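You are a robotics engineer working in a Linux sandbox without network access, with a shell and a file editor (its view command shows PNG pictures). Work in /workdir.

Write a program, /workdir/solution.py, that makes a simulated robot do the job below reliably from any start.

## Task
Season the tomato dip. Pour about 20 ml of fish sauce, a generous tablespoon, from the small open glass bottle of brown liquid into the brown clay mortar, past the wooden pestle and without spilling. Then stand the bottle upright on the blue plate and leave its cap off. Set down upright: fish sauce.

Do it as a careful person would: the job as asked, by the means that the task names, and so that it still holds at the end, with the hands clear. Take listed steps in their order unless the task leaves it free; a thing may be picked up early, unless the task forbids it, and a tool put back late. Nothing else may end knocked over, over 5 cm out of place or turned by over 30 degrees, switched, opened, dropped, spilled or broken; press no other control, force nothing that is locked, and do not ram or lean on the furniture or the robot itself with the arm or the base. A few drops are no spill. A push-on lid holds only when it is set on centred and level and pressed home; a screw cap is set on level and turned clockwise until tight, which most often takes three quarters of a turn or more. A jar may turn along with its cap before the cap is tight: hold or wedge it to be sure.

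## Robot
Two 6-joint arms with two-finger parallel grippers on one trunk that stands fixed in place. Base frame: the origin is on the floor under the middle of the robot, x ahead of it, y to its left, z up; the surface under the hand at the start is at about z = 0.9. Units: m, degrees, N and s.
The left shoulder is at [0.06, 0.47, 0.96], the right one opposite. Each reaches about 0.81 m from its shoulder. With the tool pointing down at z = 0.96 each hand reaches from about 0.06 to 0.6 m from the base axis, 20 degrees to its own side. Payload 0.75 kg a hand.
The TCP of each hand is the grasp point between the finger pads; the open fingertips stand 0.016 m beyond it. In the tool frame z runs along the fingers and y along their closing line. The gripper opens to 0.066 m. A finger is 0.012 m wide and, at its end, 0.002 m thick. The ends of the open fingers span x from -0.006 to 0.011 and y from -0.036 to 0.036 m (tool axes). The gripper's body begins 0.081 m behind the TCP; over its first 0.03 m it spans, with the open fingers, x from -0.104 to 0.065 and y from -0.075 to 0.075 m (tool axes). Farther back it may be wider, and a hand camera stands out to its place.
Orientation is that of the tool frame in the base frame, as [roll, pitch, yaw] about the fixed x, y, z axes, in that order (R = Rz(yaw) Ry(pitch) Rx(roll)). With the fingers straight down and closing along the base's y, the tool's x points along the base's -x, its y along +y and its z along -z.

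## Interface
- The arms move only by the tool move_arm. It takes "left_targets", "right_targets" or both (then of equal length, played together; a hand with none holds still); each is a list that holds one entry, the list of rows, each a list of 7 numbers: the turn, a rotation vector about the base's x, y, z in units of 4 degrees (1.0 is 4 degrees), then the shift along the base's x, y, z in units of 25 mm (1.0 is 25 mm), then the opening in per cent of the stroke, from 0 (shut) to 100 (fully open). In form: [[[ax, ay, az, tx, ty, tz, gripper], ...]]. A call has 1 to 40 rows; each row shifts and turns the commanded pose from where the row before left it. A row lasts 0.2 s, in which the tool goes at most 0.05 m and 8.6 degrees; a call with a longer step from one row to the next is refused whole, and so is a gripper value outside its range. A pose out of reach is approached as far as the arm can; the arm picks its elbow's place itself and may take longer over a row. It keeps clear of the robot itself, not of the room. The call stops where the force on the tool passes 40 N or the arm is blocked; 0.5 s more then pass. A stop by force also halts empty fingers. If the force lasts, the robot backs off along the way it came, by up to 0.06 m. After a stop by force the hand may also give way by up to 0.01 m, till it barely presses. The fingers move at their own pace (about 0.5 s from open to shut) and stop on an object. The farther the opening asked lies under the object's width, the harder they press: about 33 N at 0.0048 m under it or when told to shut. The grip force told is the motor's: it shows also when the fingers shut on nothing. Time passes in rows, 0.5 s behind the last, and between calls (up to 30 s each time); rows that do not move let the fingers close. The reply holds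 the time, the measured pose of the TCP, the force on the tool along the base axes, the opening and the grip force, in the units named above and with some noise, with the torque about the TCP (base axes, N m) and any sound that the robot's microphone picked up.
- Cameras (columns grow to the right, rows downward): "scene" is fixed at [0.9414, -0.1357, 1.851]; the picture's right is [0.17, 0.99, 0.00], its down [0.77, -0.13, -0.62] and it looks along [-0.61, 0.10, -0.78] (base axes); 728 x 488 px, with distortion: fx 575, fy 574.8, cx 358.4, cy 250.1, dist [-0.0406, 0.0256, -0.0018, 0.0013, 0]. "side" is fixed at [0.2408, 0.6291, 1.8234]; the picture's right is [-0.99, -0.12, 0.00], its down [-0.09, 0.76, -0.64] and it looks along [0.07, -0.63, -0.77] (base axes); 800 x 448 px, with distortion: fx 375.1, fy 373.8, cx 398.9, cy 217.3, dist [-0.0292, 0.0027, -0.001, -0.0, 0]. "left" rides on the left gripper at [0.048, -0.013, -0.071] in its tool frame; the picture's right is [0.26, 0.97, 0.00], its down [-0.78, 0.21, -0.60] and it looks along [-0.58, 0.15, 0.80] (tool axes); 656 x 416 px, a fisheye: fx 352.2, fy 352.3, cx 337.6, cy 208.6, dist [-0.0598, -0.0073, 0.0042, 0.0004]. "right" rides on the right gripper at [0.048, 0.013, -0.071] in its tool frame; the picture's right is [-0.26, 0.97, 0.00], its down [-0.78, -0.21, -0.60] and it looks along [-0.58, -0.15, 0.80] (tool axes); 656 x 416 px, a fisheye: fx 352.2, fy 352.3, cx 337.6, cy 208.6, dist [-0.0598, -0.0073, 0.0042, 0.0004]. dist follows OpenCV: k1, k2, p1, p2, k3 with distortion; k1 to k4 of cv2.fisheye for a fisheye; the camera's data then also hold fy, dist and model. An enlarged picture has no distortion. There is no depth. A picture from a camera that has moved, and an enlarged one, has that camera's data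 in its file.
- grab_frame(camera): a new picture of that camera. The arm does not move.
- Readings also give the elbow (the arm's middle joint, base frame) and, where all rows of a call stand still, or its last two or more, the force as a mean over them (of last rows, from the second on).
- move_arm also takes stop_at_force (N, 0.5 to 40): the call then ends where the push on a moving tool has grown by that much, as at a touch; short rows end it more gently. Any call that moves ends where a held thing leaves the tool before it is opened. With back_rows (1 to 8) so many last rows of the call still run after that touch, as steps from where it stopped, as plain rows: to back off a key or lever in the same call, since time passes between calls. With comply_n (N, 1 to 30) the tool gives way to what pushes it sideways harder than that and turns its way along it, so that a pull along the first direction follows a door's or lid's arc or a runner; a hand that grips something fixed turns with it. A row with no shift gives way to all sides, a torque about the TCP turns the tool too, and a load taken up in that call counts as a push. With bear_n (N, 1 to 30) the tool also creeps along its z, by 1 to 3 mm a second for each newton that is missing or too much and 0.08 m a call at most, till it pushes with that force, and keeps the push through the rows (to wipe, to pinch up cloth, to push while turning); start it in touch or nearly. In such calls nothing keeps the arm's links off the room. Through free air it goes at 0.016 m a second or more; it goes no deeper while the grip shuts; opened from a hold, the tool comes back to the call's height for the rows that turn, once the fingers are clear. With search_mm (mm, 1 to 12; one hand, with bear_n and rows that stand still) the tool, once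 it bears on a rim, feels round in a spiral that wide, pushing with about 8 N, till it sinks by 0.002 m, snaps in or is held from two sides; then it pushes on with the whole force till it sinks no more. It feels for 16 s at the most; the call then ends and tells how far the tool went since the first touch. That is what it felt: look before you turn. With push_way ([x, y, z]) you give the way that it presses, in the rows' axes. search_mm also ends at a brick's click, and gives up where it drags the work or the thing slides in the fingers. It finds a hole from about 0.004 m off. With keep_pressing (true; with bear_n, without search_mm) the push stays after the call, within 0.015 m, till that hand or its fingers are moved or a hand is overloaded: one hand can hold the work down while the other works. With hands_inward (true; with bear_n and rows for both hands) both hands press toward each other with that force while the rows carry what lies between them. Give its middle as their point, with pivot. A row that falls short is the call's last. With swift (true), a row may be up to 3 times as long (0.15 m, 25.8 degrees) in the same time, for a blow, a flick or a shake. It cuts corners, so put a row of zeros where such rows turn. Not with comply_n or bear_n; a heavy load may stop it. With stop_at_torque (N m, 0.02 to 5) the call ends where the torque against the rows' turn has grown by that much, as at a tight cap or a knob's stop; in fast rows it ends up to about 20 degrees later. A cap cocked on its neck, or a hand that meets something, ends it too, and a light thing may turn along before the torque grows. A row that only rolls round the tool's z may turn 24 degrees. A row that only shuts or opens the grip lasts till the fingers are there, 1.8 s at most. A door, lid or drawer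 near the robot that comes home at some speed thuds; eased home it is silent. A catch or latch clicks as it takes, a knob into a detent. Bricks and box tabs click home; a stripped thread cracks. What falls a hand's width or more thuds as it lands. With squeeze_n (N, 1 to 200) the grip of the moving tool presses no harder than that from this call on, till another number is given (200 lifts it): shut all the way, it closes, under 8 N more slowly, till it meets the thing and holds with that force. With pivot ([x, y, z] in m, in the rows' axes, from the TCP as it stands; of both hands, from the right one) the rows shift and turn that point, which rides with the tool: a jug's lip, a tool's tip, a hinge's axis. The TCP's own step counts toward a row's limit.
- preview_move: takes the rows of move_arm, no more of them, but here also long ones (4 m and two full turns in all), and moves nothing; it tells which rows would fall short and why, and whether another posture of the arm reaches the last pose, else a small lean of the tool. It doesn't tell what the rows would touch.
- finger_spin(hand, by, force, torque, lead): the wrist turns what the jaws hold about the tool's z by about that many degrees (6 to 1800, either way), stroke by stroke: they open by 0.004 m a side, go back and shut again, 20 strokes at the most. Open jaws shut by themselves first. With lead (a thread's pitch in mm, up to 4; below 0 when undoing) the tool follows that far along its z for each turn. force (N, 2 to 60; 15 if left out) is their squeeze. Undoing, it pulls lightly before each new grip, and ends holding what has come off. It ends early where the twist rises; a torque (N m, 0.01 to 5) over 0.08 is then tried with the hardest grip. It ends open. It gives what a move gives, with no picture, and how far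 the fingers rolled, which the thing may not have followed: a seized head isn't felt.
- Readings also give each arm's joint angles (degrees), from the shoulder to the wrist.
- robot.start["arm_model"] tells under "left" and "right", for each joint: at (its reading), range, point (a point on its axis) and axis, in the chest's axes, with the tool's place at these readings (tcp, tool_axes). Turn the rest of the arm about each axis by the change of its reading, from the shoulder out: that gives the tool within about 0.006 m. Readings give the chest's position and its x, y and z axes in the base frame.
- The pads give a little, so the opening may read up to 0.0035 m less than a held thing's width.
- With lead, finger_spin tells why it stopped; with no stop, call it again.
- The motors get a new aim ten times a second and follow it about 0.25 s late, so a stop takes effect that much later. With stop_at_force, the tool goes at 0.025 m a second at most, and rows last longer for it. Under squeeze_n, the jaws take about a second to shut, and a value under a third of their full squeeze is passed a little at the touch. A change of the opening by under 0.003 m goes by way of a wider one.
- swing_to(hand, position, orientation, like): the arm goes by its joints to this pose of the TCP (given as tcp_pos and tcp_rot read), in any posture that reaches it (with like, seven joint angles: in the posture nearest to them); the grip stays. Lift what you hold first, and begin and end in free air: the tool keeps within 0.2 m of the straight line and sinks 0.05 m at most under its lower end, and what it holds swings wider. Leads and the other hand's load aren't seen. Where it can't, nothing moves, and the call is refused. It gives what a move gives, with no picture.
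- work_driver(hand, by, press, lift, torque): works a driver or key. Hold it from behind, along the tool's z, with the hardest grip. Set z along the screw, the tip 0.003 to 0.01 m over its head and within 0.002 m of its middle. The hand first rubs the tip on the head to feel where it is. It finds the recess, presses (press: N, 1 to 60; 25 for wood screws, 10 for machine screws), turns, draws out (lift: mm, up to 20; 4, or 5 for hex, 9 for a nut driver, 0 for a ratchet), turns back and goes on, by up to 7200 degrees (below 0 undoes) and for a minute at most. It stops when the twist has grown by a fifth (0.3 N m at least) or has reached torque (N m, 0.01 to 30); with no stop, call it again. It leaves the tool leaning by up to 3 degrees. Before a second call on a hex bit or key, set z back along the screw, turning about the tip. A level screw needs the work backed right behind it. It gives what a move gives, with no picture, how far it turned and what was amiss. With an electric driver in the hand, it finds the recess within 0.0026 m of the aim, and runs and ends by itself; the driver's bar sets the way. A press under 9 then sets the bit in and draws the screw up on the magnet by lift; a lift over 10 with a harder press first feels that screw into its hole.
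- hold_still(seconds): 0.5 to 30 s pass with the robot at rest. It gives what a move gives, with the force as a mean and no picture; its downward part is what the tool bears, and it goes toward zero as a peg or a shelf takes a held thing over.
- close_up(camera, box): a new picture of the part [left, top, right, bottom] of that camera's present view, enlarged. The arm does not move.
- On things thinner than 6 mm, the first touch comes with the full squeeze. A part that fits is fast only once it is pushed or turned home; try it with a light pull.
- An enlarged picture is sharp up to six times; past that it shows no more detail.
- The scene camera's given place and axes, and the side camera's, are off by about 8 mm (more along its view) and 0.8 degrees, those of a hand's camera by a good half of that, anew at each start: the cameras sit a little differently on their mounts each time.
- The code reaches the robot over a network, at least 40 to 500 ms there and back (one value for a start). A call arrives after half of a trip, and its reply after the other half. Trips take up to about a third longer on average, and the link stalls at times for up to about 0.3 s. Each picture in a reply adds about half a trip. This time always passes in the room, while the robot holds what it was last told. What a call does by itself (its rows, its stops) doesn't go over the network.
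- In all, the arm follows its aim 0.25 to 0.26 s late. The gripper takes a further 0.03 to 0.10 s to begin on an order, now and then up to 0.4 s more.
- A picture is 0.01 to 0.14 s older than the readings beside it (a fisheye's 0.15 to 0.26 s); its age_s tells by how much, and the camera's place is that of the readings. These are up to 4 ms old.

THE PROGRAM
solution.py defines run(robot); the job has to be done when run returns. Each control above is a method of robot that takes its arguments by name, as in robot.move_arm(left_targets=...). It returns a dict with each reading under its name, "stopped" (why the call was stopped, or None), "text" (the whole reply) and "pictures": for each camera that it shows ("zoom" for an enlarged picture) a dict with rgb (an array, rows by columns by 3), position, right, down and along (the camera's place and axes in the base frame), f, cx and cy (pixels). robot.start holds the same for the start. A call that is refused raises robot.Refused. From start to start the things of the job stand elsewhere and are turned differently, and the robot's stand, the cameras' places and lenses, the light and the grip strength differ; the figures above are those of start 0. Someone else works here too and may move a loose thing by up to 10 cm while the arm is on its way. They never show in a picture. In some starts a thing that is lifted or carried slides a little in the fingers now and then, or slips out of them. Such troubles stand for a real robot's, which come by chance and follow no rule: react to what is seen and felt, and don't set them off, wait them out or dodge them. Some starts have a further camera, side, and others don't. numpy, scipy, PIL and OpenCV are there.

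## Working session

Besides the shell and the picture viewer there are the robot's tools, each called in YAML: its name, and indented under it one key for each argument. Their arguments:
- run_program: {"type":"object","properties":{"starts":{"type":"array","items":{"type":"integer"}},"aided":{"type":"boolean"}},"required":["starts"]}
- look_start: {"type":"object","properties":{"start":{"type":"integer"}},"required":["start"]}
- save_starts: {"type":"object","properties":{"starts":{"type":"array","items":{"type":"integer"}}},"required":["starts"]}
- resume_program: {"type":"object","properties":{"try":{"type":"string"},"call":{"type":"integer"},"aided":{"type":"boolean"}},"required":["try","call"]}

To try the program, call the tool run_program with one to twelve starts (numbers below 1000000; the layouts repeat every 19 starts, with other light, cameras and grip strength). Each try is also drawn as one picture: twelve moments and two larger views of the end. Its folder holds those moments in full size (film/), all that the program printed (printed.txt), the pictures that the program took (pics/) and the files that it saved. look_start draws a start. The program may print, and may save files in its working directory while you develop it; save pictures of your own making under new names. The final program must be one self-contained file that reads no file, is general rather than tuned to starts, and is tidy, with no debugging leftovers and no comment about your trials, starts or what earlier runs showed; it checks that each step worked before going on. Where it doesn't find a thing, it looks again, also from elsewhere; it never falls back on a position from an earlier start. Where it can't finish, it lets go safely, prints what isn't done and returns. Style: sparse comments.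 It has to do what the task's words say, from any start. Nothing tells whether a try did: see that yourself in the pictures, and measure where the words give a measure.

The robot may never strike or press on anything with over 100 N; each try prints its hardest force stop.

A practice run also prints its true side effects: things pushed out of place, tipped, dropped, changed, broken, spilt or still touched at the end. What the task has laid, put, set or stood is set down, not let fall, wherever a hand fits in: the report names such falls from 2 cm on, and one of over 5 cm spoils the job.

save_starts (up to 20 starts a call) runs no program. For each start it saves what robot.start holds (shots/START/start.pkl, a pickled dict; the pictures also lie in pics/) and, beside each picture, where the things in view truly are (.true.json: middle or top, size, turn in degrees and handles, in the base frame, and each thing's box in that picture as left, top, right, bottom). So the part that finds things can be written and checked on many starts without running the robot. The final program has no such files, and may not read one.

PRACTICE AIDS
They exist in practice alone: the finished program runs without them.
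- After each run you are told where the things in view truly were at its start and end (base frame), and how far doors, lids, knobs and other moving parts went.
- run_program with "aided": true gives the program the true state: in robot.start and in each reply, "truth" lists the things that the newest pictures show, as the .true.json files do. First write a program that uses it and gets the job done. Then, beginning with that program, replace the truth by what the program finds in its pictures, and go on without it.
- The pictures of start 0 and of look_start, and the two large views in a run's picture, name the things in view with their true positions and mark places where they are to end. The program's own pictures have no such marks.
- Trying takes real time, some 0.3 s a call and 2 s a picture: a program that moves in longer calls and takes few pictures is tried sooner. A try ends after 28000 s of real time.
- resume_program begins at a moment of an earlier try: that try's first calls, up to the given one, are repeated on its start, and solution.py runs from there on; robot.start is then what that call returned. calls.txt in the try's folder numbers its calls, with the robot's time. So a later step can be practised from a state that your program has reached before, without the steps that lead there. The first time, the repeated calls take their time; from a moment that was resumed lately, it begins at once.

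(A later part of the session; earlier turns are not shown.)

View /workdir/pics/a.png

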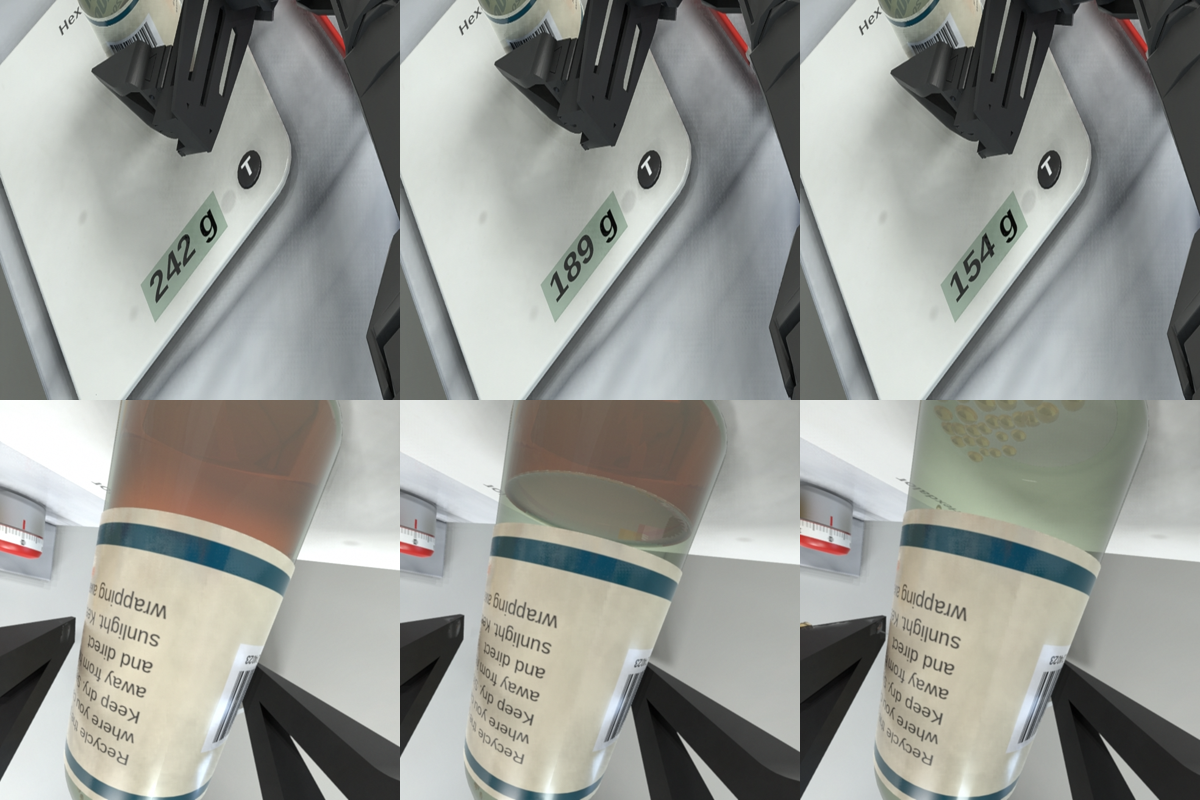

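```bash
cd /workdir && cat build.sh && wc -l src/*.py && cat src/a_head.py src/b_vision.py
```

```text
cd /workdir; cat src/a_head.py src/b_vision.py src/c_arm.py src/d_job.py src/z_run.py > solution.py
for f in "$@"; do cat dev/$f.py >> solution.py; done; python3 -m py_compile solution.py && wc -l solution.py
   67 src/a_head.py
  275 src/b_vision.py
  178 src/c_arm.py
  414 src/d_job.py
  152 src/z_run.py
 1086 total
"""Pour about 20 ml of fish sauce into the mortar, then stand the bottle on the blue plate."""
import itertools

import cv2
import numpy as np
from scipy.spatial.distance import cdist
from scipy.spatial.transform import Rotation as Rot

UP = np.array([0.0, 0.0, 1.0])
COUNTER = 0.9
WORK_MIDDLE, WORK_SPAN = np.array([0.47, 0.0, COUNTER]), (0.24, 0.5, 0)

# The things' shapes, in m from their foot.
BODY_R, BORE_R, RING_R = 0.026, 0.024, 0.0138
BANDS = ((0.0292, 0.034), (0.090, 0.095))
LABEL_TOP, RING_Z, MOUTH_Z, LIP_R = 0.097, 0.155, 0.173, 0.01
PLATE_R, PLATE_FLAT_R, PLATE_RIM, PLATE_FLOOR = 0.134, 0.065, 0.023, 0.009
MORTAR_R, MORTAR_H, MORTAR_FOOT_R = 0.106, 0.162, 0.062
PESTLE_R, PESTLE_LEAN, PESTLE_LENGTH = 0.025, 28, 0.3

GRIP_Z, GRIP_PITCH, STANDOFF = 0.069, 18, 0.13
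AIM_R = 0.043
DOSE_ML, SHORT_ML = 20.0, 1.8
ML_PER_M, ML_PER_STREAM_MM2 = 2000.0, 0.02
# The sauce reaches the lip at this tilt, less one degree for so many ml in the bottle.
LAST_DROP_TILT, ML_PER_DEGREE = 96.0, 12.0


class Failed(Exception):
    pass


def unit(v):
    return v / (np.linalg.norm(v) + 1e-12)


def turn(axis, degrees):
    return Rot.from_rotvec(np.radians(degrees) * unit(np.asarray(axis, float))).as_matrix()


def angle_between(a, b):
    return np.degrees(np.arctan2(np.linalg.norm(np.cross(a, b)), a @ b))


def turn_onto(a, b):
    return turn(np.cross(a, b), angle_between(a, b))


def heading(azimuth):
    return np.array([np.cos(np.radians(azimuth)), np.sin(np.radians(azimuth)), 0.0])


def side_grip(azimuth):
    """Tool axes for a grip from the side, the hand camera below and looking up the bottle."""
    return turn(UP, azimuth) @ turn([0, 1, 0], 90 + GRIP_PITCH)


def box_grid(centre, span, step):
    axes = [np.arange(-round(s / step), round(s / step) + 1) * step for s in span]
    return centre + np.stack(np.meshgrid(*axes, indexing='ij'), -1).reshape(-1, 3)


def pestle_axis(mortar, azimuth, n):
    way = heading(azimuth) * np.sin(np.radians(PESTLE_LEAN)) + UP * np.cos(np.radians(PESTLE_LEAN))
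    return mortar + 0.025 * UP - 0.005 * heading(azimuth) + np.linspace(0.02, PESTLE_LENGTH - 0.01, n)[:, None] * way


def sample(img, uv, outside=0.0):
    flat = np.nan_to_num(uv, nan=-9).clip(-9, 9999).astype(np.float32).reshape(-1, 2)
    pad = -len(flat) % 1024
    grid = np.pad(flat, ((0, pad), (0, 0))).reshape(-1, 1024, 2)
    out = cv2.remap(img, grid, None, cv2.INTER_LINEAR, borderValue=(outside,) * 4)
    return out.reshape(-1, *img.shape[2:])[:len(flat)].reshape(uv.shape[:-1] + img.shape[2:])


def project(pic, X):
    d = np.asarray(X) - pic['position']
    x, y, z = d @ pic['right'], d @ pic['down'], d @ pic['along']
    k = pic.get('dist')
    if pic.get('model') == 'fisheye':
        r = np.hypot(x, y) + 1e-9
        t = np.minimum(np.arctan2(r, z), 1.5)
        t2 = t * t
        s = t * (1 + t2 * (k[0] + t2 * (k[1] + t2 * (k[2] + t2 * k[3])))) / r
        a, b = x * s, y * s
    else:
        z = np.maximum(z, 1e-3)
        a, b = x / z, y / z
        if k is not None:
            r2 = np.minimum(a * a + b * b, 3)
            g = 1 + r2 * (k[0] + r2 * (k[1] + r2 * k[4]))
            a, b = (a * g + 2 * k[2] * a * b + k[3] * (r2 + 2 * a * a),
                    b * g + k[2] * (r2 + 2 * b * b) + 2 * k[3] * a * b)
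    return np.stack([pic['cx'] + pic['f'] * a, pic['cy'] + pic.get('fy', pic['f']) * b], -1)


def white_of(pic):
    px = pic['rgb'][::4, ::4].reshape(-1, 3).astype(float)
    top, low = px.max(1), px.min(1)
    grey = px[(top < 250) & (low > 90) & (top - low < 0.25 * top)]
    if len(grey) < 50:
        return np.ones(3)
    return np.median(grey / grey.mean(1, keepdims=True), 0)


def colours(pic, blur=0.7):
    rgb = pic['rgb'].astype(np.float32) / np.float32(pic['white'])
    return cv2.split(cv2.GaussianBlur(rgb, (0, 0), blur))


def tealness(pic):
    if 'teal' not in pic:
        r, g, b = colours(pic)
        t = (g - r - 1.5 * np.maximum(b - g - 0.6 * (g - r), 0) - 1.2 * np.maximum(g - b, 0)) / (g + 25)
        pic['teal'] = np.clip(t / 0.35, 0, 1).astype(np.float32)
    return pic['teal']


def facing(foot, axis, eye):
    """Unit vectors across the bottle, toward the eye and sideways, and the half angle in view."""
    d = eye - foot
    d = d - (d * axis).sum(-1, keepdims=True) * axis
    n = np.linalg.norm(d, axis=-1, keepdims=True) + 1e-9
    return d / n, np.cross(axis, d / n), np.arccos(np.minimum(BODY_R / n, 0.9))


def bottle_scores(pic, teal, feet, axis, gap):
    """How well the two label bands and the neck ring show for bottles with their feet here."""
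    out = []
    for F in np.array_split(feet, len(feet) // 5000 + 1):
        u, v, half = (a[:, None] for a in facing(F, axis, pic['position']))

        def at(angle, r, z):
            return sample(teal, project(pic, F[:, None] + r * (np.cos(angle) * u + np.sin(angle) * v) + z * axis))

        arc = half * np.linspace(-0.75, 0.75, 7)[:, None]
        parts = []
        for lo, hi in BANDS:
            z = (lo + hi) / 2
            parts.append(at(arc, BODY_R, z) - np.maximum(at(arc, BODY_R, z + gap), at(arc, BODY_R, z - gap)))
        arc = np.linspace(0, 2 * np.pi, 10, endpoint=False)[:, None]
        parts.append(at(arc, RING_R - 0.0012, RING_Z) - np.maximum(
            at(arc, RING_R + 0.005, RING_Z - 0.005 * np.cos(arc) * np.sign(pic['position'] @ axis - F[0] @ axis - RING_Z)),
            at(arc[:1], 0, RING_Z)))
        out.append(np.stack([np.sqrt(np.maximum(p, 0)).mean(1) for p in parts], 1))
    return np.sqrt(np.concatenate(out) + 0.01).sum(1)


def search_bottle(pic, centre, span, axis=UP, leans=(0,), step=0.003):
    """Foot and axis of the likeliest bottle near this place."""
    px_per_m = pic['f'] / np.linalg.norm(centre + 0.1 * axis - pic['position'])
    teal = cv2.GaussianBlur(tealness(pic), (0, 0), max(0.4, 0.5 * step * px_per_m))
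    feet, gap = box_grid(centre, span, step), np.clip(8 / px_per_m, 0.005, 0.008)
    band = feet[bottle_scores(pic, teal, feet, axis, gap).argmax()] + BANDS[1][0] * axis
    u, v, _ = facing(centre, axis, pic['position'])
    found = []
    for a, b in itertools.product(leans, leans):
        leaning = turn(u, a) @ turn(v, b) @ axis
        feet = box_grid(band - BANDS[1][0] * leaning, np.minimum(span, 2 * step), step / 1.5)
        scores = bottle_scores(pic, teal, feet, leaning, gap)
        found.append((scores.max(), feet[scores.argmax()], leaning))
    return max(found, key=lambda f: f[0])[1:]


def teal_edges(foot, axis, eye):
    """Points on the outlines of bands and ring, with their tangents, inward steps and part."""
    u, v, half = facing(foot, axis, eye)
    rows = []
    for part, (lo, hi) in enumerate(BANDS):
        for a in half * np.linspace(-0.85, 0.85, 15):
            out, along = np.cos(a) * u + np.sin(a) * v, np.cos(a) * v - np.sin(a) * u
            rows += [(BODY_R * out + lo * axis, along, axis, part), (BODY_R * out + hi * axis, along, -axis, part)]
        for a in (-half[0], half[0]):
            out = np.cos(a) * u + np.sin(a) * v
            rows += [(BODY_R * out + z * axis, axis, -out, part) for z in np.linspace(lo, hi, 5)[1:4]]
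    above = np.sign((eye - foot) @ axis - RING_Z)
    for a in np.linspace(0, 2 * np.pi, 28, endpoint=False):
        out, along = np.cos(a) * u + np.sin(a) * v, np.cos(a) * v - np.sin(a) * u
        z = RING_Z - 0.0007 * above * np.clip(3 * np.cos(a), -1, 1)
        rows.append((RING_R * out + z * axis, along, -out, 2))
    return (np.array(c) for c in zip(*rows))


def fit_bottle(pic, foot, axis=UP, tilt_sd=4.0, foot_sd=(0.03, 0.03, 0.03)):
    """Refine a bottle's pose on the teal edges. Returns foot, axis and the share of each part that fits."""
    teal, foot0, axis0 = tealness(pic), foot, axis
    for reach in (0.005, 0.004, 0.003, 0.002, 0.0015, 0.001, 0.001, 0.001):
        P, tangent, inward, part = teal_edges(foot, axis, pic['position'])
        X = foot + P
        uv = project(pic, X)
        scale = pic['f'] / np.linalg.norm(X - pic['position'], axis=1)
        n = (project(pic, X + 1e-4 * tangent) - uv)[:, ::-1] * [1, -1]
        n *= np.sign((n * (project(pic, X + 1e-4 * inward) - uv)).sum(1, keepdims=True))
        n /= np.linalg.norm(n, axis=1, keepdims=True) + 1e-12
        span, gap = np.maximum(reach * scale, 2.0), np.clip(0.0006 * scale, 1.0, 3.0)
        s = np.linspace(-1, 1, 41)
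        line = uv[:, None] + (span[:, None] * s)[..., None] * n[:, None]
        step = (gap[:, None] * n)[:, None]
        rise = np.nan_to_num(sample(teal, line + step, np.nan) - sample(teal, line - step, np.nan))
        best = (rise * (1 - 0.4 * s * s)).argmax(1)
        strength = rise[np.arange(len(X)), best]
        peak = np.maximum(rise - 0.7 * strength[:, None], 0) * (np.abs(s - s[best, None]) * span[:, None] < 2 * gap[:, None])
        off = span * (peak * s).sum(1) / (peak.sum(1) + 1e-9)
        e1, e2, _ = facing(foot, axis, pic['position'])
        moves = [np.broadcast_to(e, P.shape) for e in np.eye(3)] + [np.cross(e, P) for e in (e1, e2)]
        J = np.stack([((project(pic, X + 1e-5 * m) - uv) * n).sum(1) / 1e-5 for m in moves], 1)
        lean = np.cross(axis, axis0)
        prior = np.array([*(foot0 - foot), lean @ e1, lean @ e2])
        hold = 1 / np.array([*foot_sd, np.radians(tilt_sd), np.radians(tilt_sd)]) ** 2
        sd, x = np.maximum(0.0003 * scale, 0.6), np.zeros(5)
        for _ in range(4):
            w = np.clip(strength / 0.3, 0, 1) ** 2 / (1 + ((off - J @ x) / (0.4 * span)) ** 2) / sd ** 2
            x = np.linalg.solve(J.T @ (w[:, None] * J) + np.diag(hold), J.T @ (w * off) + hold * prior)
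        foot, axis = foot + x[:3], Rot.from_rotvec(x[3] * e1 + x[4] * e2).apply(axis)
    good = (strength > 0.15) & (np.abs(off - J @ x) < np.maximum(0.0006 * scale, 1.0))
    return foot, axis, np.array([good[part == k].mean() for k in range(3)])


def sauce_level(pic, foot, axis):
    """Height of the sauce along the bottle's axis and how sharp its edge is, seen on the far wall through the shoulder."""
    r, g, _ = colours(pic, 1.0)
    red = (r - g) / (r + g + 10)
    u, v, _ = facing(foot, axis, pic['position'])
    a = np.radians(np.linspace(-32, 32, 33))
    wall = BORE_R * (np.outer(np.sin(a), v) - np.outer(np.cos(a), u))
    edges, k = [(0.0, 0.0)], 12
    for slope in np.radians(np.arange(-10, 11, 2)):
        levels = np.arange(0.088, 0.03, -0.0001)
        z = levels[:, None] - wall @ UP / (axis @ UP) + slope * (wall @ v)
        X = foot + wall + z[..., None] * axis
        ray = pic['position'] - X
        climb = (ray @ axis) / np.linalg.norm(np.cross(ray, axis), axis=-1)
        over_label = z + climb * (BORE_R + BODY_R) * np.cos(a) > LABEL_TOP + 0.0015
        strip = np.where(over_label, sample(red, project(pic, X), np.nan), np.nan)
        seen = np.isfinite(strip).sum(1) >= 8
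        if seen.sum() > 150:
            strip, levels = strip[seen], levels[seen]
            wet = np.nanmean(np.clip((strip - np.nanmedian(strip[:100]) - 0.008) / 0.016, 0, 1), 1)
            mean = np.convolve(wet, np.ones(k) / k, 'valid')
            rise = mean[k:] - mean[:-k]
            edges.append((levels[rise.argmax() + k], rise.max()))
    return max(edges, key=lambda edge: edge[1])


def view_shifted(first, second):
    a, b = (cv2.cvtColor(cv2.GaussianBlur(pic['rgb'], (0, 0), 1.5), cv2.COLOR_RGB2GRAY) for pic in (first, second))
    b = cv2.convertScaleAbs(b, alpha=a.mean() / b.mean())
    corners = cv2.goodFeaturesToTrack(a, 200, 0.01, 12)
    if corners is None:
        return False
    found = cv2.calcOpticalFlowPyrLK(a, b, corners, None, winSize=(31, 31))[0]
    return np.median(np.linalg.norm(found - corners, axis=2)) > 1.1


def stream_area(first, second, lip):
    """Area in mm² that differs below the lip between two pictures from one pose: the falling sauce."""
    a, b = (cv2.GaussianBlur(pic['rgb'].astype(np.float32), (0, 0), 1.5) for pic in (first, second))
    gain = np.median((a / (b + 1))[::4, ::4].reshape(-1, 3), 0)
    a, b = (np.minimum(img, 235 * np.minimum(gain, 1)) for img in (a, b * gain))
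    near = np.ones((5, 5), np.uint8)
    change = np.maximum.reduce([a - cv2.dilate(b, near), cv2.erode(b, near) - a,
                                b - cv2.dilate(a, near), cv2.erode(a, near) - b]).max(2)
    fall = project(second, box_grid(lip - 0.036 * UP, (0.014, 0.014, 0.028), 0.014)).astype(np.int32)
    below = cv2.fillConvexPoly(np.zeros(change.shape, np.uint8), cv2.convexHull(fall), 1) > 0
    px_per_mm = second['f'] / np.linalg.norm(lip - second['position']) / 1000
    return (change[below] > 12).sum() / px_per_mm ** 2


def find_round(pic, mask, shade, arcs, centre, span):
    """Place on the counter where an outline of arcs (radius, height, angles from the eye) fits best.

    The mask finds the thing, the edges of shade refine it. Returns the place and the share of the outline seen.
    """
    def steps(img, feet, gap):
        u, v, _ = (a[:, None] for a in facing(feet, UP, pic['position']))
        edges = []
        for r, z, angles in arcs:
            a = np.radians(angles)[:, None]
            out, mid = np.cos(a) * u + np.sin(a) * v, feet[:, None] + z * UP
            edges.append(sample(img, project(pic, mid + (r - gap) * out), np.nan)
                         - sample(img, project(pic, mid + (r + gap) * out), np.nan))
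        return np.nan_to_num(np.hstack(edges))

    for gap, step in ((0.014, 0.008), (0.008, 0.003)):
        feet = box_grid(centre, span, step)
        centre, span = feet[np.maximum(steps(mask, feet, gap), 0).mean(1).argmax()], (0.015, 0.015, 0)
    seen = steps(mask, centre[None], 0.012)[0].clip(0, 1)
    feet = box_grid(centre, (0.012, 0.012, 0), 0.001)
    return feet[(np.abs(steps(shade, feet, 0.003)) @ seen).argmax()], seen.mean()


def find_plate(pic, centre, span):
    r, g, b = colours(pic)
    blue = b - np.maximum(g, r)
    mask = np.clip((blue / (b + 30) - 0.07) / 0.12, 0, 1)
    return find_round(pic, mask, blue, [(PLATE_R, PLATE_RIM, np.arange(0, 360, 6))], centre, span)


def find_mortar(pic, centre, span):
    r, g, b = colours(pic)
    mask = np.clip(((r - g - 1.1 * np.maximum(g - b, 0)) / (r + 20) - 0.02) / 0.07, 0, 1)
    arcs = [(MORTAR_R, MORTAR_H - 0.006, np.arange(70, 291, 5)), (MORTAR_FOOT_R, 0.004, np.arange(-60, 61, 12))]
    return find_round(pic, mask, g, arcs, centre, span)


def pestle_scores(pic, mortar, azimuths):
    """Length of lone wooden shaft that shows along each way the pestle may lean."""
    r, g, b = colours(pic)
    eye, rim = pic['position'], mortar + MORTAR_H * UP
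    clay = np.percentile(sample(g, project(pic, box_grid(rim, (0.06, 0.06, 0), 0.005))), 25)
    wood = np.clip(np.minimum.reduce([(g - b) / (r + 20) / 0.07 - 1, (r - g) / (r + 20) / 0.06 - 1.5,
                                      g / (clay + 5) / 0.4 - 3.2, g / (r + 1) / 0.05 - 10]), 0, 1)
    scores = []
    for az in azimuths:
        X = pestle_axis(mortar, az, 28)
        across = np.cross(X[-1] - X[0], unit(eye - X[0]))
        on, beside = (np.mean([sample(wood, project(pic, X + s * unit(across))) for s in offsets], 0)
                      for offsets in ((-0.012, 0, 0.012), (-0.038, 0.038)))
        through = X + (eye - X) * ((rim[2] - X[:, 2]) / (eye[2] - X[:, 2]))[:, None]
        shows = (X[:, 2] > rim[2]) | (np.linalg.norm(through - rim, axis=1) < MORTAR_R - 0.015)
        scores.append(((on - 0.7 * beside - 0.3) * shows).mean() * (np.linalg.norm(across) + 0.04))
    return np.array(scores)


def mount_error(pic, p, R):
    """Where the hand camera sits against its given place, in tool axes, from the outline of the open fingers."""
    grey = np.log(cv2.GaussianBlur(pic['rgb'].astype(np.float32).mean(2), (0, 0), 0.7) + 15)
    back, rows = np.linspace(0.003, 0.04, 10), []
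    for s in (-1, 1):
        rows += [((-0.001 - 0.34 * b, s * (0.033 + 0.09 * b), 0.016 - b), (-1, 0, 0)) for b in back]
        rows += [((0.009 + 0.32 * b, s * (0.033 + 0.09 * b), 0.016 - b), (1, 0, 0)) for b in back[:3]]
        rows += [((x, s * 0.033, 0.016), (0, 0, 2)) for x in np.linspace(0.001, 0.007, 5)]
    edge, outward = (np.array(c) for c in zip(*rows))
    best = np.zeros(3)
    for span, step, gap in ((0.014, 0.001, 0.0015), (0.0015, 0.00025, 0.0005)):
        shifts = box_grid(best, [span] * 3, step)
        beside, on = (sample(grey, project(pic, p + (edge + s * outward - shifts[:, None]) @ R.T)) for s in (gap, -gap))
        contrast = np.clip(beside - on, 0, 1).mean(1)
        best = shifts[contrast.argmax()]
    return best if contrast.max() > 0.25 else np.zeros(3)
```

```bash
cd /workdir && cat src/c_arm.py src/z_run.py
```

```text
class Arm:
    """One arm. Its joints stick, so every move is planned in joint angles and aimed past their play."""
    PLAY = np.array([0.2, 0.85, 0.45, 0.15, 0.2, 0.3])
    HAND = np.array(
        [(0.004, s * (0.034 + 0.25 * b), 0.016 - b, 0.004 + 0.17 * b)
         for s in (-1, 1) for b in np.linspace(0, 0.08, 6)]
        + [(x, y, -0.1, 0.02) for x in (-0.02, 0.015) for y in (-0.057, -0.02, 0.02, 0.057)]
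        + [(x, y, -0.1, 0.02) for x in (-0.086, -0.053, 0.046) for y in (-0.02, 0.02)]
        + [(0, 0, z, 0.048) for z in (-0.135, -0.165, -0.2)])

    def __init__(self, robot, hand):
        self.robot, self.hand = robot, hand
        model, chest = robot.start['arm_model'][hand], np.array(robot.start['chest position'])
        points = np.array(model['point']) + chest
        self.shoulder, upper = points[1], points[3] - points[1]
        self.links = np.linalg.norm([upper, points[5] - points[3], model['tcp'] + chest - points[5]], axis=1)
        bend = angle_between(upper, UP) * np.sign(upper[0]) - model['at'][1]
        side = np.sign(model['axis'][0][2])
        self.signs, self.zeros = np.array([side, 1, 1, side, 1, side]), np.array([0, bend, -bend, 0, 0, 0])
        self.limits = np.delete(model['range'], 2, 0) + self.zeros[:, None]
        self.trim, self.play, self.opening, self.work_branch = np.eye(3), np.zeros(6), 100, -1
        self.read(robot.start)
        self.home = self.aim = self.q

    def read(self, reply):
        self.p = np.array(reply[self.hand + '_tcp_pos'], float)
        self.R = Rot.from_euler('xyz', reply[self.hand + '_tcp_rot'], degrees=True).as_matrix() @ self.trim
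        self.width, self.push = reply[self.hand + '_width'], reply[self.hand + '_wrist_force'][2]
        angles = np.delete(reply[self.hand + '_joint angles'], 2) * self.signs + self.zeros
        self.branch = 1 if angles[4] > 0 else -1
        q = self.ik(self.p, self.R, self.branch)
        self.q = q if q is not None and np.abs(q - angles).max() < 10 else angles

    def retrim(self, correction):
        """Take the tool to be truly turned by this rotation from where it is read."""
        self.trim = self.trim @ self.R.T @ correction @ self.R
        self.R = correction @ self.R

    def ik(self, p, R, branch=None):
        R, branch = R @ self.trim.T, branch or self.work_branch
        a, b, c = self.links
        w = p - c * R[:, 2] - self.shoulder
        d = np.linalg.norm(w)
        if not 0.1 < d < a + b - 0.001:
            return None
        base = np.degrees(np.arctan2(w[1], w[0]))
        upper = np.degrees(np.arccos(w[2] / d) - np.arccos((a * a + d * d - b * b) / (2 * a * d)))
        elbow = 180 - np.degrees(np.arccos((a * a + b * b - d * d) / (2 * a * b)))
        M = Rot.from_euler('ZY', [base, upper + elbow], degrees=True).as_matrix().T @ R * branch
        wrist = np.arctan2(M[1, 2], M[0, 2]), branch * np.arccos(np.clip(branch * M[2, 2], -1, 1)), \
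            np.arctan2(M[2, 1], -M[2, 0])
        return np.array([base, upper, elbow, *np.degrees(wrist)])

    def chain(self, q):
        """Elbow, wrist, TCP and the tool's axes as they are read."""
        upper, fore = Rot.from_euler('ZY', [[q[0], q[1]], [q[0], q[1] + q[2]]], degrees=True).as_matrix()
        R = fore @ Rot.from_euler('ZYZ', q[3:], degrees=True).as_matrix()
        elbow = self.shoulder + self.links[0] * upper[:, 2]
        wrist = elbow + self.links[1] * fore[:, 2]
        return elbow, wrist, wrist + self.links[2] * R[:, 2], R

    def pose(self, q):
        p, R = self.chain(q)[2:]
        return p, R @ self.trim

    def balls(self, q, load=()):
        """Hand, load and forearm as rows of x, y, z and radius."""
        elbow, wrist, p, R = self.chain(q)
        own = np.vstack([self.HAND, *load])
        return np.vstack([np.column_stack([p + own[:, :3] @ (R @ self.trim).T, own[:, 3]]),
                          np.column_stack([np.linspace(wrist, elbow, 7), [0.04] * 7])])

    def freedom(self, q):
        """How far the posture is from stretched, from a straight wrist and from the stops: 1 is ample, 0 too little."""
        stops = np.minimum(q - self.limits[:, 0], self.limits[:, 1] - q).min()
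        return min((q[2] - 16) / 25, (abs(q[4]) - 8) / 20, (stops - 4) / 20)

    def line(self, stops, step=0.02, sweep=4.0):
        """Joint path in straight lines through these poses, one entry a row, or None where it can't be followed."""
        path, (p0, R0) = [self.q], (self.p, self.R)
        for p, R in stops:
            spin = Rot.from_matrix(R @ R0.T).as_rotvec()
            n = 1 + int(1.57 * max(np.linalg.norm(p - p0) / step, np.degrees(np.linalg.norm(spin)) / sweep))
            for t in (1 - np.cos(np.linspace(0, np.pi, n + 1)[1:])) / 2:
                q = self.ik(p0 + t * (p - p0), Rot.from_rotvec(t * spin).as_matrix() @ R0, self.branch)
                if q is None or np.abs(q - path[-1]).max() > 30:
                    return None
                if (q < self.limits[:, 0]).any() or (q > self.limits[:, 1]).any():
                    return None
                path.append(q)
            p0, R0 = p, R
        return path[1:]

    def follow(self, path):
        q, sag, rows = self.q, self.aim - self.q - self.play, []
        for goal in path:
            self.play = np.where(np.abs(goal - q) > 0.1 * self.PLAY, self.PLAY * np.sign(goal - q), self.play)
            (p0, R0), q = self.pose(self.aim), goal
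            self.aim = q + sag + self.play
            p, R = self.pose(self.aim)
            row = np.r_[np.degrees(Rot.from_matrix(R @ R0.T).as_rotvec()) / 4, (p - p0) / 0.025]
            n = int(max(np.linalg.norm(row[:3]) / 2.1, np.linalg.norm(row[3:]) / 1.95)) + 1
            rows += [[*(row / n).tolist(), self.opening]] * n
        for i in range(0, len(rows), 40):
            self.arrive(self.robot.move_arm(**{self.hand + '_targets': [rows[i:i + 40]]}))

    def arrive(self, reply):
        self.read(reply)
        if reply['stopped']:
            self.aim, self.play = self.q, np.zeros(6)
            raise Failed(f"the {self.hand} arm was stopped: {reply['stopped']}")

    def move(self, *stops, **pace):
        path = self.line(stops, **pace)
        if path is None:
            raise Failed(f'the {self.hand} arm cannot get there')
        self.follow(path + path[-1:])

    def go(self, p, R, tolerance=0.003, **pace):
        for attempt in range(4):
            off = Rot.from_matrix(R @ self.R.T).magnitude() * 0.2 + np.linalg.norm(p - self.p)
            if attempt and off < tolerance:
                return
            self.move((p, R), **pace)

    def swing(self, q):
        p, R = self.chain(q)[2:]
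        reply = self.robot.swing_to(hand=self.hand, position=p.tolist(),
                                    orientation=Rot.from_matrix(R).as_euler('xyz', degrees=True).tolist(),
                                    like=np.insert((q - self.zeros) * self.signs, 2, 0).tolist())
        self.aim, self.play = q, self.PLAY * np.sign(q - self.q)
        self.arrive(reply)

    def at_home(self):
        return np.abs(self.q - self.home).max() < 5

    def grip(self, opening):
        self.opening = opening
        self.follow([self.q] * 4)


class Camera:
    """A fixed camera, or one that rides on an arm. Its pictures carry the best known camera pose."""

    def __init__(self, robot, name, arm=None):
        self.robot, self.name, self.arm = robot, name, arm
        self.wide = wide = robot.start['pictures'][name]
        self.white = white_of(wide)
        self.place = np.array(wide['position'], float)
        self.axes = np.column_stack([wide['right'], wide['down'], wide['along']])
        if arm:
            self.place = (self.place - arm.p) @ arm.R + mount_error(wide, arm.p, arm.R)
            self.axes = arm.R.T @ self.axes

    def posed(self, pic):
        p, R = (self.arm.p, self.arm.R) if self.arm else (0, np.eye(3))
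        right, down, along = (R @ self.axes).T
        return dict(pic, white=self.white, position=p + R @ self.place, right=right, down=down, along=along)

    def frame(self):
        return self.posed(self.robot.grab_frame(camera=self.name)['pictures'][self.name])

    def zoom(self, centre, radius):
        wide = self.posed(self.wide)
        size = np.array(wide['rgb'].shape[1::-1])
        middle = project(wide, centre).clip(8, size - 8)
        half = max(16, wide['f'] * np.arctan(radius / np.linalg.norm(centre - wide['position'])))
        box = np.r_[middle - half, middle + half].clip(0, np.r_[size, size]).astype(int)
        return self.posed(self.robot.close_up(camera=self.name, box=box.tolist())['pictures']['zoom'])

    def tool_pose(self, eye, target, roll):
        """The tool's pose that puts this hand camera at eye, looking at the target."""
        along = unit(target - eye)
        right = turn(along, roll) @ unit(np.cross(along, UP))
        R = np.column_stack([right, np.cross(along, right), along]) @ self.axes.T
        return eye - R @ self.place, R


    # Pouring

    def read_level(self):
        """Height of the sauce in the upright bottle as the free hand's camera sees it now, or None."""
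        arm, eye = self.arm, self.eyes[self.other(self.arm)]
        foot, axis = arm.p + arm.R @ self.held[0], arm.R @ self.held[1]
        foot = search_bottle(eye.frame(), foot, (0.06, 0.06, 0.03), axis, step=0.004)[0]
        pic = eye.zoom(foot + 0.085 * axis, 0.085)
        foot, axis = search_bottle(pic, foot, (0.03, 0.03, 0.04), axis, (-6, -3, 0, 3, 6))
        foot, axis, fits = fit_bottle(pic, foot, axis, 6.0)
        level, sharpness = sauce_level(pic, foot, axis)
        return level if fits[2] > 0.6 and fits[0] + fits[1] > 0.1 and sharpness > 0.35 else None

    def measure_dose(self, plan):
        """Replace the estimate of what is poured by the fall of the level, if that shows from some place."""
        arm, free = self.arm, self.other(self.arm)
        postures = [arm.q] + [arm.ik(*pose) for pose in self.pour_poses(*plan)]
        sweep = np.vstack([arm.balls(q, self.load(arm)) for q in postures if q is not None])
        target = arm.p + arm.R @ (self.held[0] + 0.075 * self.held[1])
        views = self.viewpoints(free, target, (0.26, 0.32, 0.38), [sweep], 4)
        for _ in views if free.at_home() else itertools.chain([None], views):
            level = self.read_level()
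            if level:
                self.full = self.full or level * ML_PER_M + self.poured
                self.poured, self.blind_pours = self.full - level * ML_PER_M, 0
                return
        if self.blind_pours > 1:
            raise Failed('neither the level nor the stream shows')
        print('The level does not show; going by the drops seen.')

    def tilt(self):
        return angle_between(self.arm.R @ (self.held[1] * [1, 0, 1]), UP)

    def roll(self, steps):
        """Tip the bottle farther by these degrees, one a row, with the wrist alone."""
        arm = self.arm
        way = np.sign(np.cross(UP, arm.R @ self.held[1]) @ arm.R[:, 2])
        arm.follow([arm.q + np.r_[np.zeros(5), way * total] for total in np.cumsum(steps)])

    def level_off(self):
        if self.tilt() > 75:
            self.roll([-5] * 5)

    def stream(self):
        """Roughly the ml that run out from one look to the next."""
        arm, (foot, axis) = self.arm, self.held
        lip = arm.p + arm.R @ (foot + MOUTH_Z * axis) - LIP_R * UP
        looks = (self.eyes[arm].zoom(lip - 0.02 * UP, 0.05) for _ in range(3))
        first, second = next(looks), next(looks)
        if view_shifted(first, second):
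            first, second = second, next(looks)
        area = stream_area(first, second, lip)
        return min(area, 400) * ML_PER_STREAM_MM2 if area > 8 else 0.0

    def trickle(self):
        """Tip till the sauce runs, keep it to a trickle till the drops seen add up to a portion, and tip back."""
        missing = DOSE_ML - self.poured
        portion = missing * np.interp(missing, (3, 10), (0.9, 0.65))
        begin = (self.last_tilt or LAST_DROP_TILT - (self.full or BANDS[1][0] * ML_PER_M) / ML_PER_DEGREE) - 2
        for _ in range(2):
            rest = begin - self.tilt()
            if rest > 0.5:
                self.roll([*np.diff(rest * (1 - np.cos(np.linspace(0, np.pi, 3 + int(rest)))) / 2), 0, 0])
        out, limit = 0.0, begin + 5
        for _ in range(30):
            flow = self.stream()
            if flow and not out:
                limit = self.tilt() + 0.5 + portion / ML_PER_DEGREE
            out += flow
            farther = flow < 1.5 and (not out or out + 3 < portion)
            if self.tilt() > limit or not farther and (not flow or out + flow / 2 > portion):
                break
            self.roll([0.25, 0.25, 0] if farther else [0])
        self.last_tilt, self.blind_pours = self.tilt(), 0 if out else self.blind_pours + 1
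        self.poured += out
        self.roll([-4, -6, -6, -4] + [0] * 6)

    def pour(self, plan):
        """From beside the mortar over it and back. False if the mortar moved or can't be reached as the bottle sits."""
        arm, poses = self.arm, self.pour_poses(*plan)
        arm.move(*poses[1:3], sweep=5)
        self.check_hold()
        ready = self.can_pour(plan) and not self.has_moved('mortar')
        if ready:
            poses = self.pour_poses(*plan)
            arm.go(*poses[2])
            self.trickle()
        arm.move(poses[1], poses[0], sweep=5)
        return ready

    def can_pour(self, plan):
        return self.rate(self.arm, self.pour_poses(*plan), self.load(self.arm)) > -np.inf

    def carry_to_mortar(self):
        for _ in range(4):
            self.locate_again('mortar')
            mark, plan = self.plan_pour(self.arm)
            if mark == -np.inf:
                raise Failed(f'the {self.arm.hand} arm does not reach the mortar')
            self.travel(self.arm, *self.pour_poses(*plan)[0])
            if not self.has_moved('mortar'):
                return plan
        raise Failed('the mortar keeps moving')

    def dose(self):
        """Pour in portions, reading the level after each."""
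        plan = self.carry_to_mortar()
        for _ in range(12):
            self.arm.read(self.robot.hold_still(seconds=1.5))
            sits_well = self.check_hold()
            self.measure_dose(plan)
            self.dosed = self.poured > DOSE_ML - SHORT_ML
            if self.dosed:
                return
            if not sits_well:
                raise Failed('the bottle slid in the fingers')
            if not self.can_pour(plan) or self.has_moved('mortar') or not self.pour(plan):
                self.locate_pestle()
                plan = self.carry_to_mortar()
        raise Failed('too little sauce comes out')

    def attempt(self):
        """Do what is left of the job."""
        self.survey()
        self.pick(self.choose_arm())
        if not self.dosed:
            self.dose()
        self.stand_on_plate()
        self.withdraw()
        self.locate_again('plate')
        self.locate_again('bottle')
        if np.linalg.norm((self.bottle - self.plate)[:2]) > PLATE_FLAT_R:
            raise Failed('the bottle stands off the middle of the plate')


def run(robot):
    job, troubles = Job(robot), (Failed, robot.Refused)
    for _ in range(8):
        try:
            job.withdraw()
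            job.attempt()
            print(f'Poured {job.poured:.1f} ml; the bottle stands on the plate.')
            return
        except troubles as trouble:
            print(f'Trouble: {trouble}.')
    try:
        job.withdraw()
    except troubles as trouble:
        print(f'Could not withdraw: {trouble}.')
    if not job.dosed:
        print(f'Not done: {job.poured:.0f} of {DOSE_ML:.0f} ml are poured.')
    print('Not done: the bottle is not seen standing on the plate.')
```

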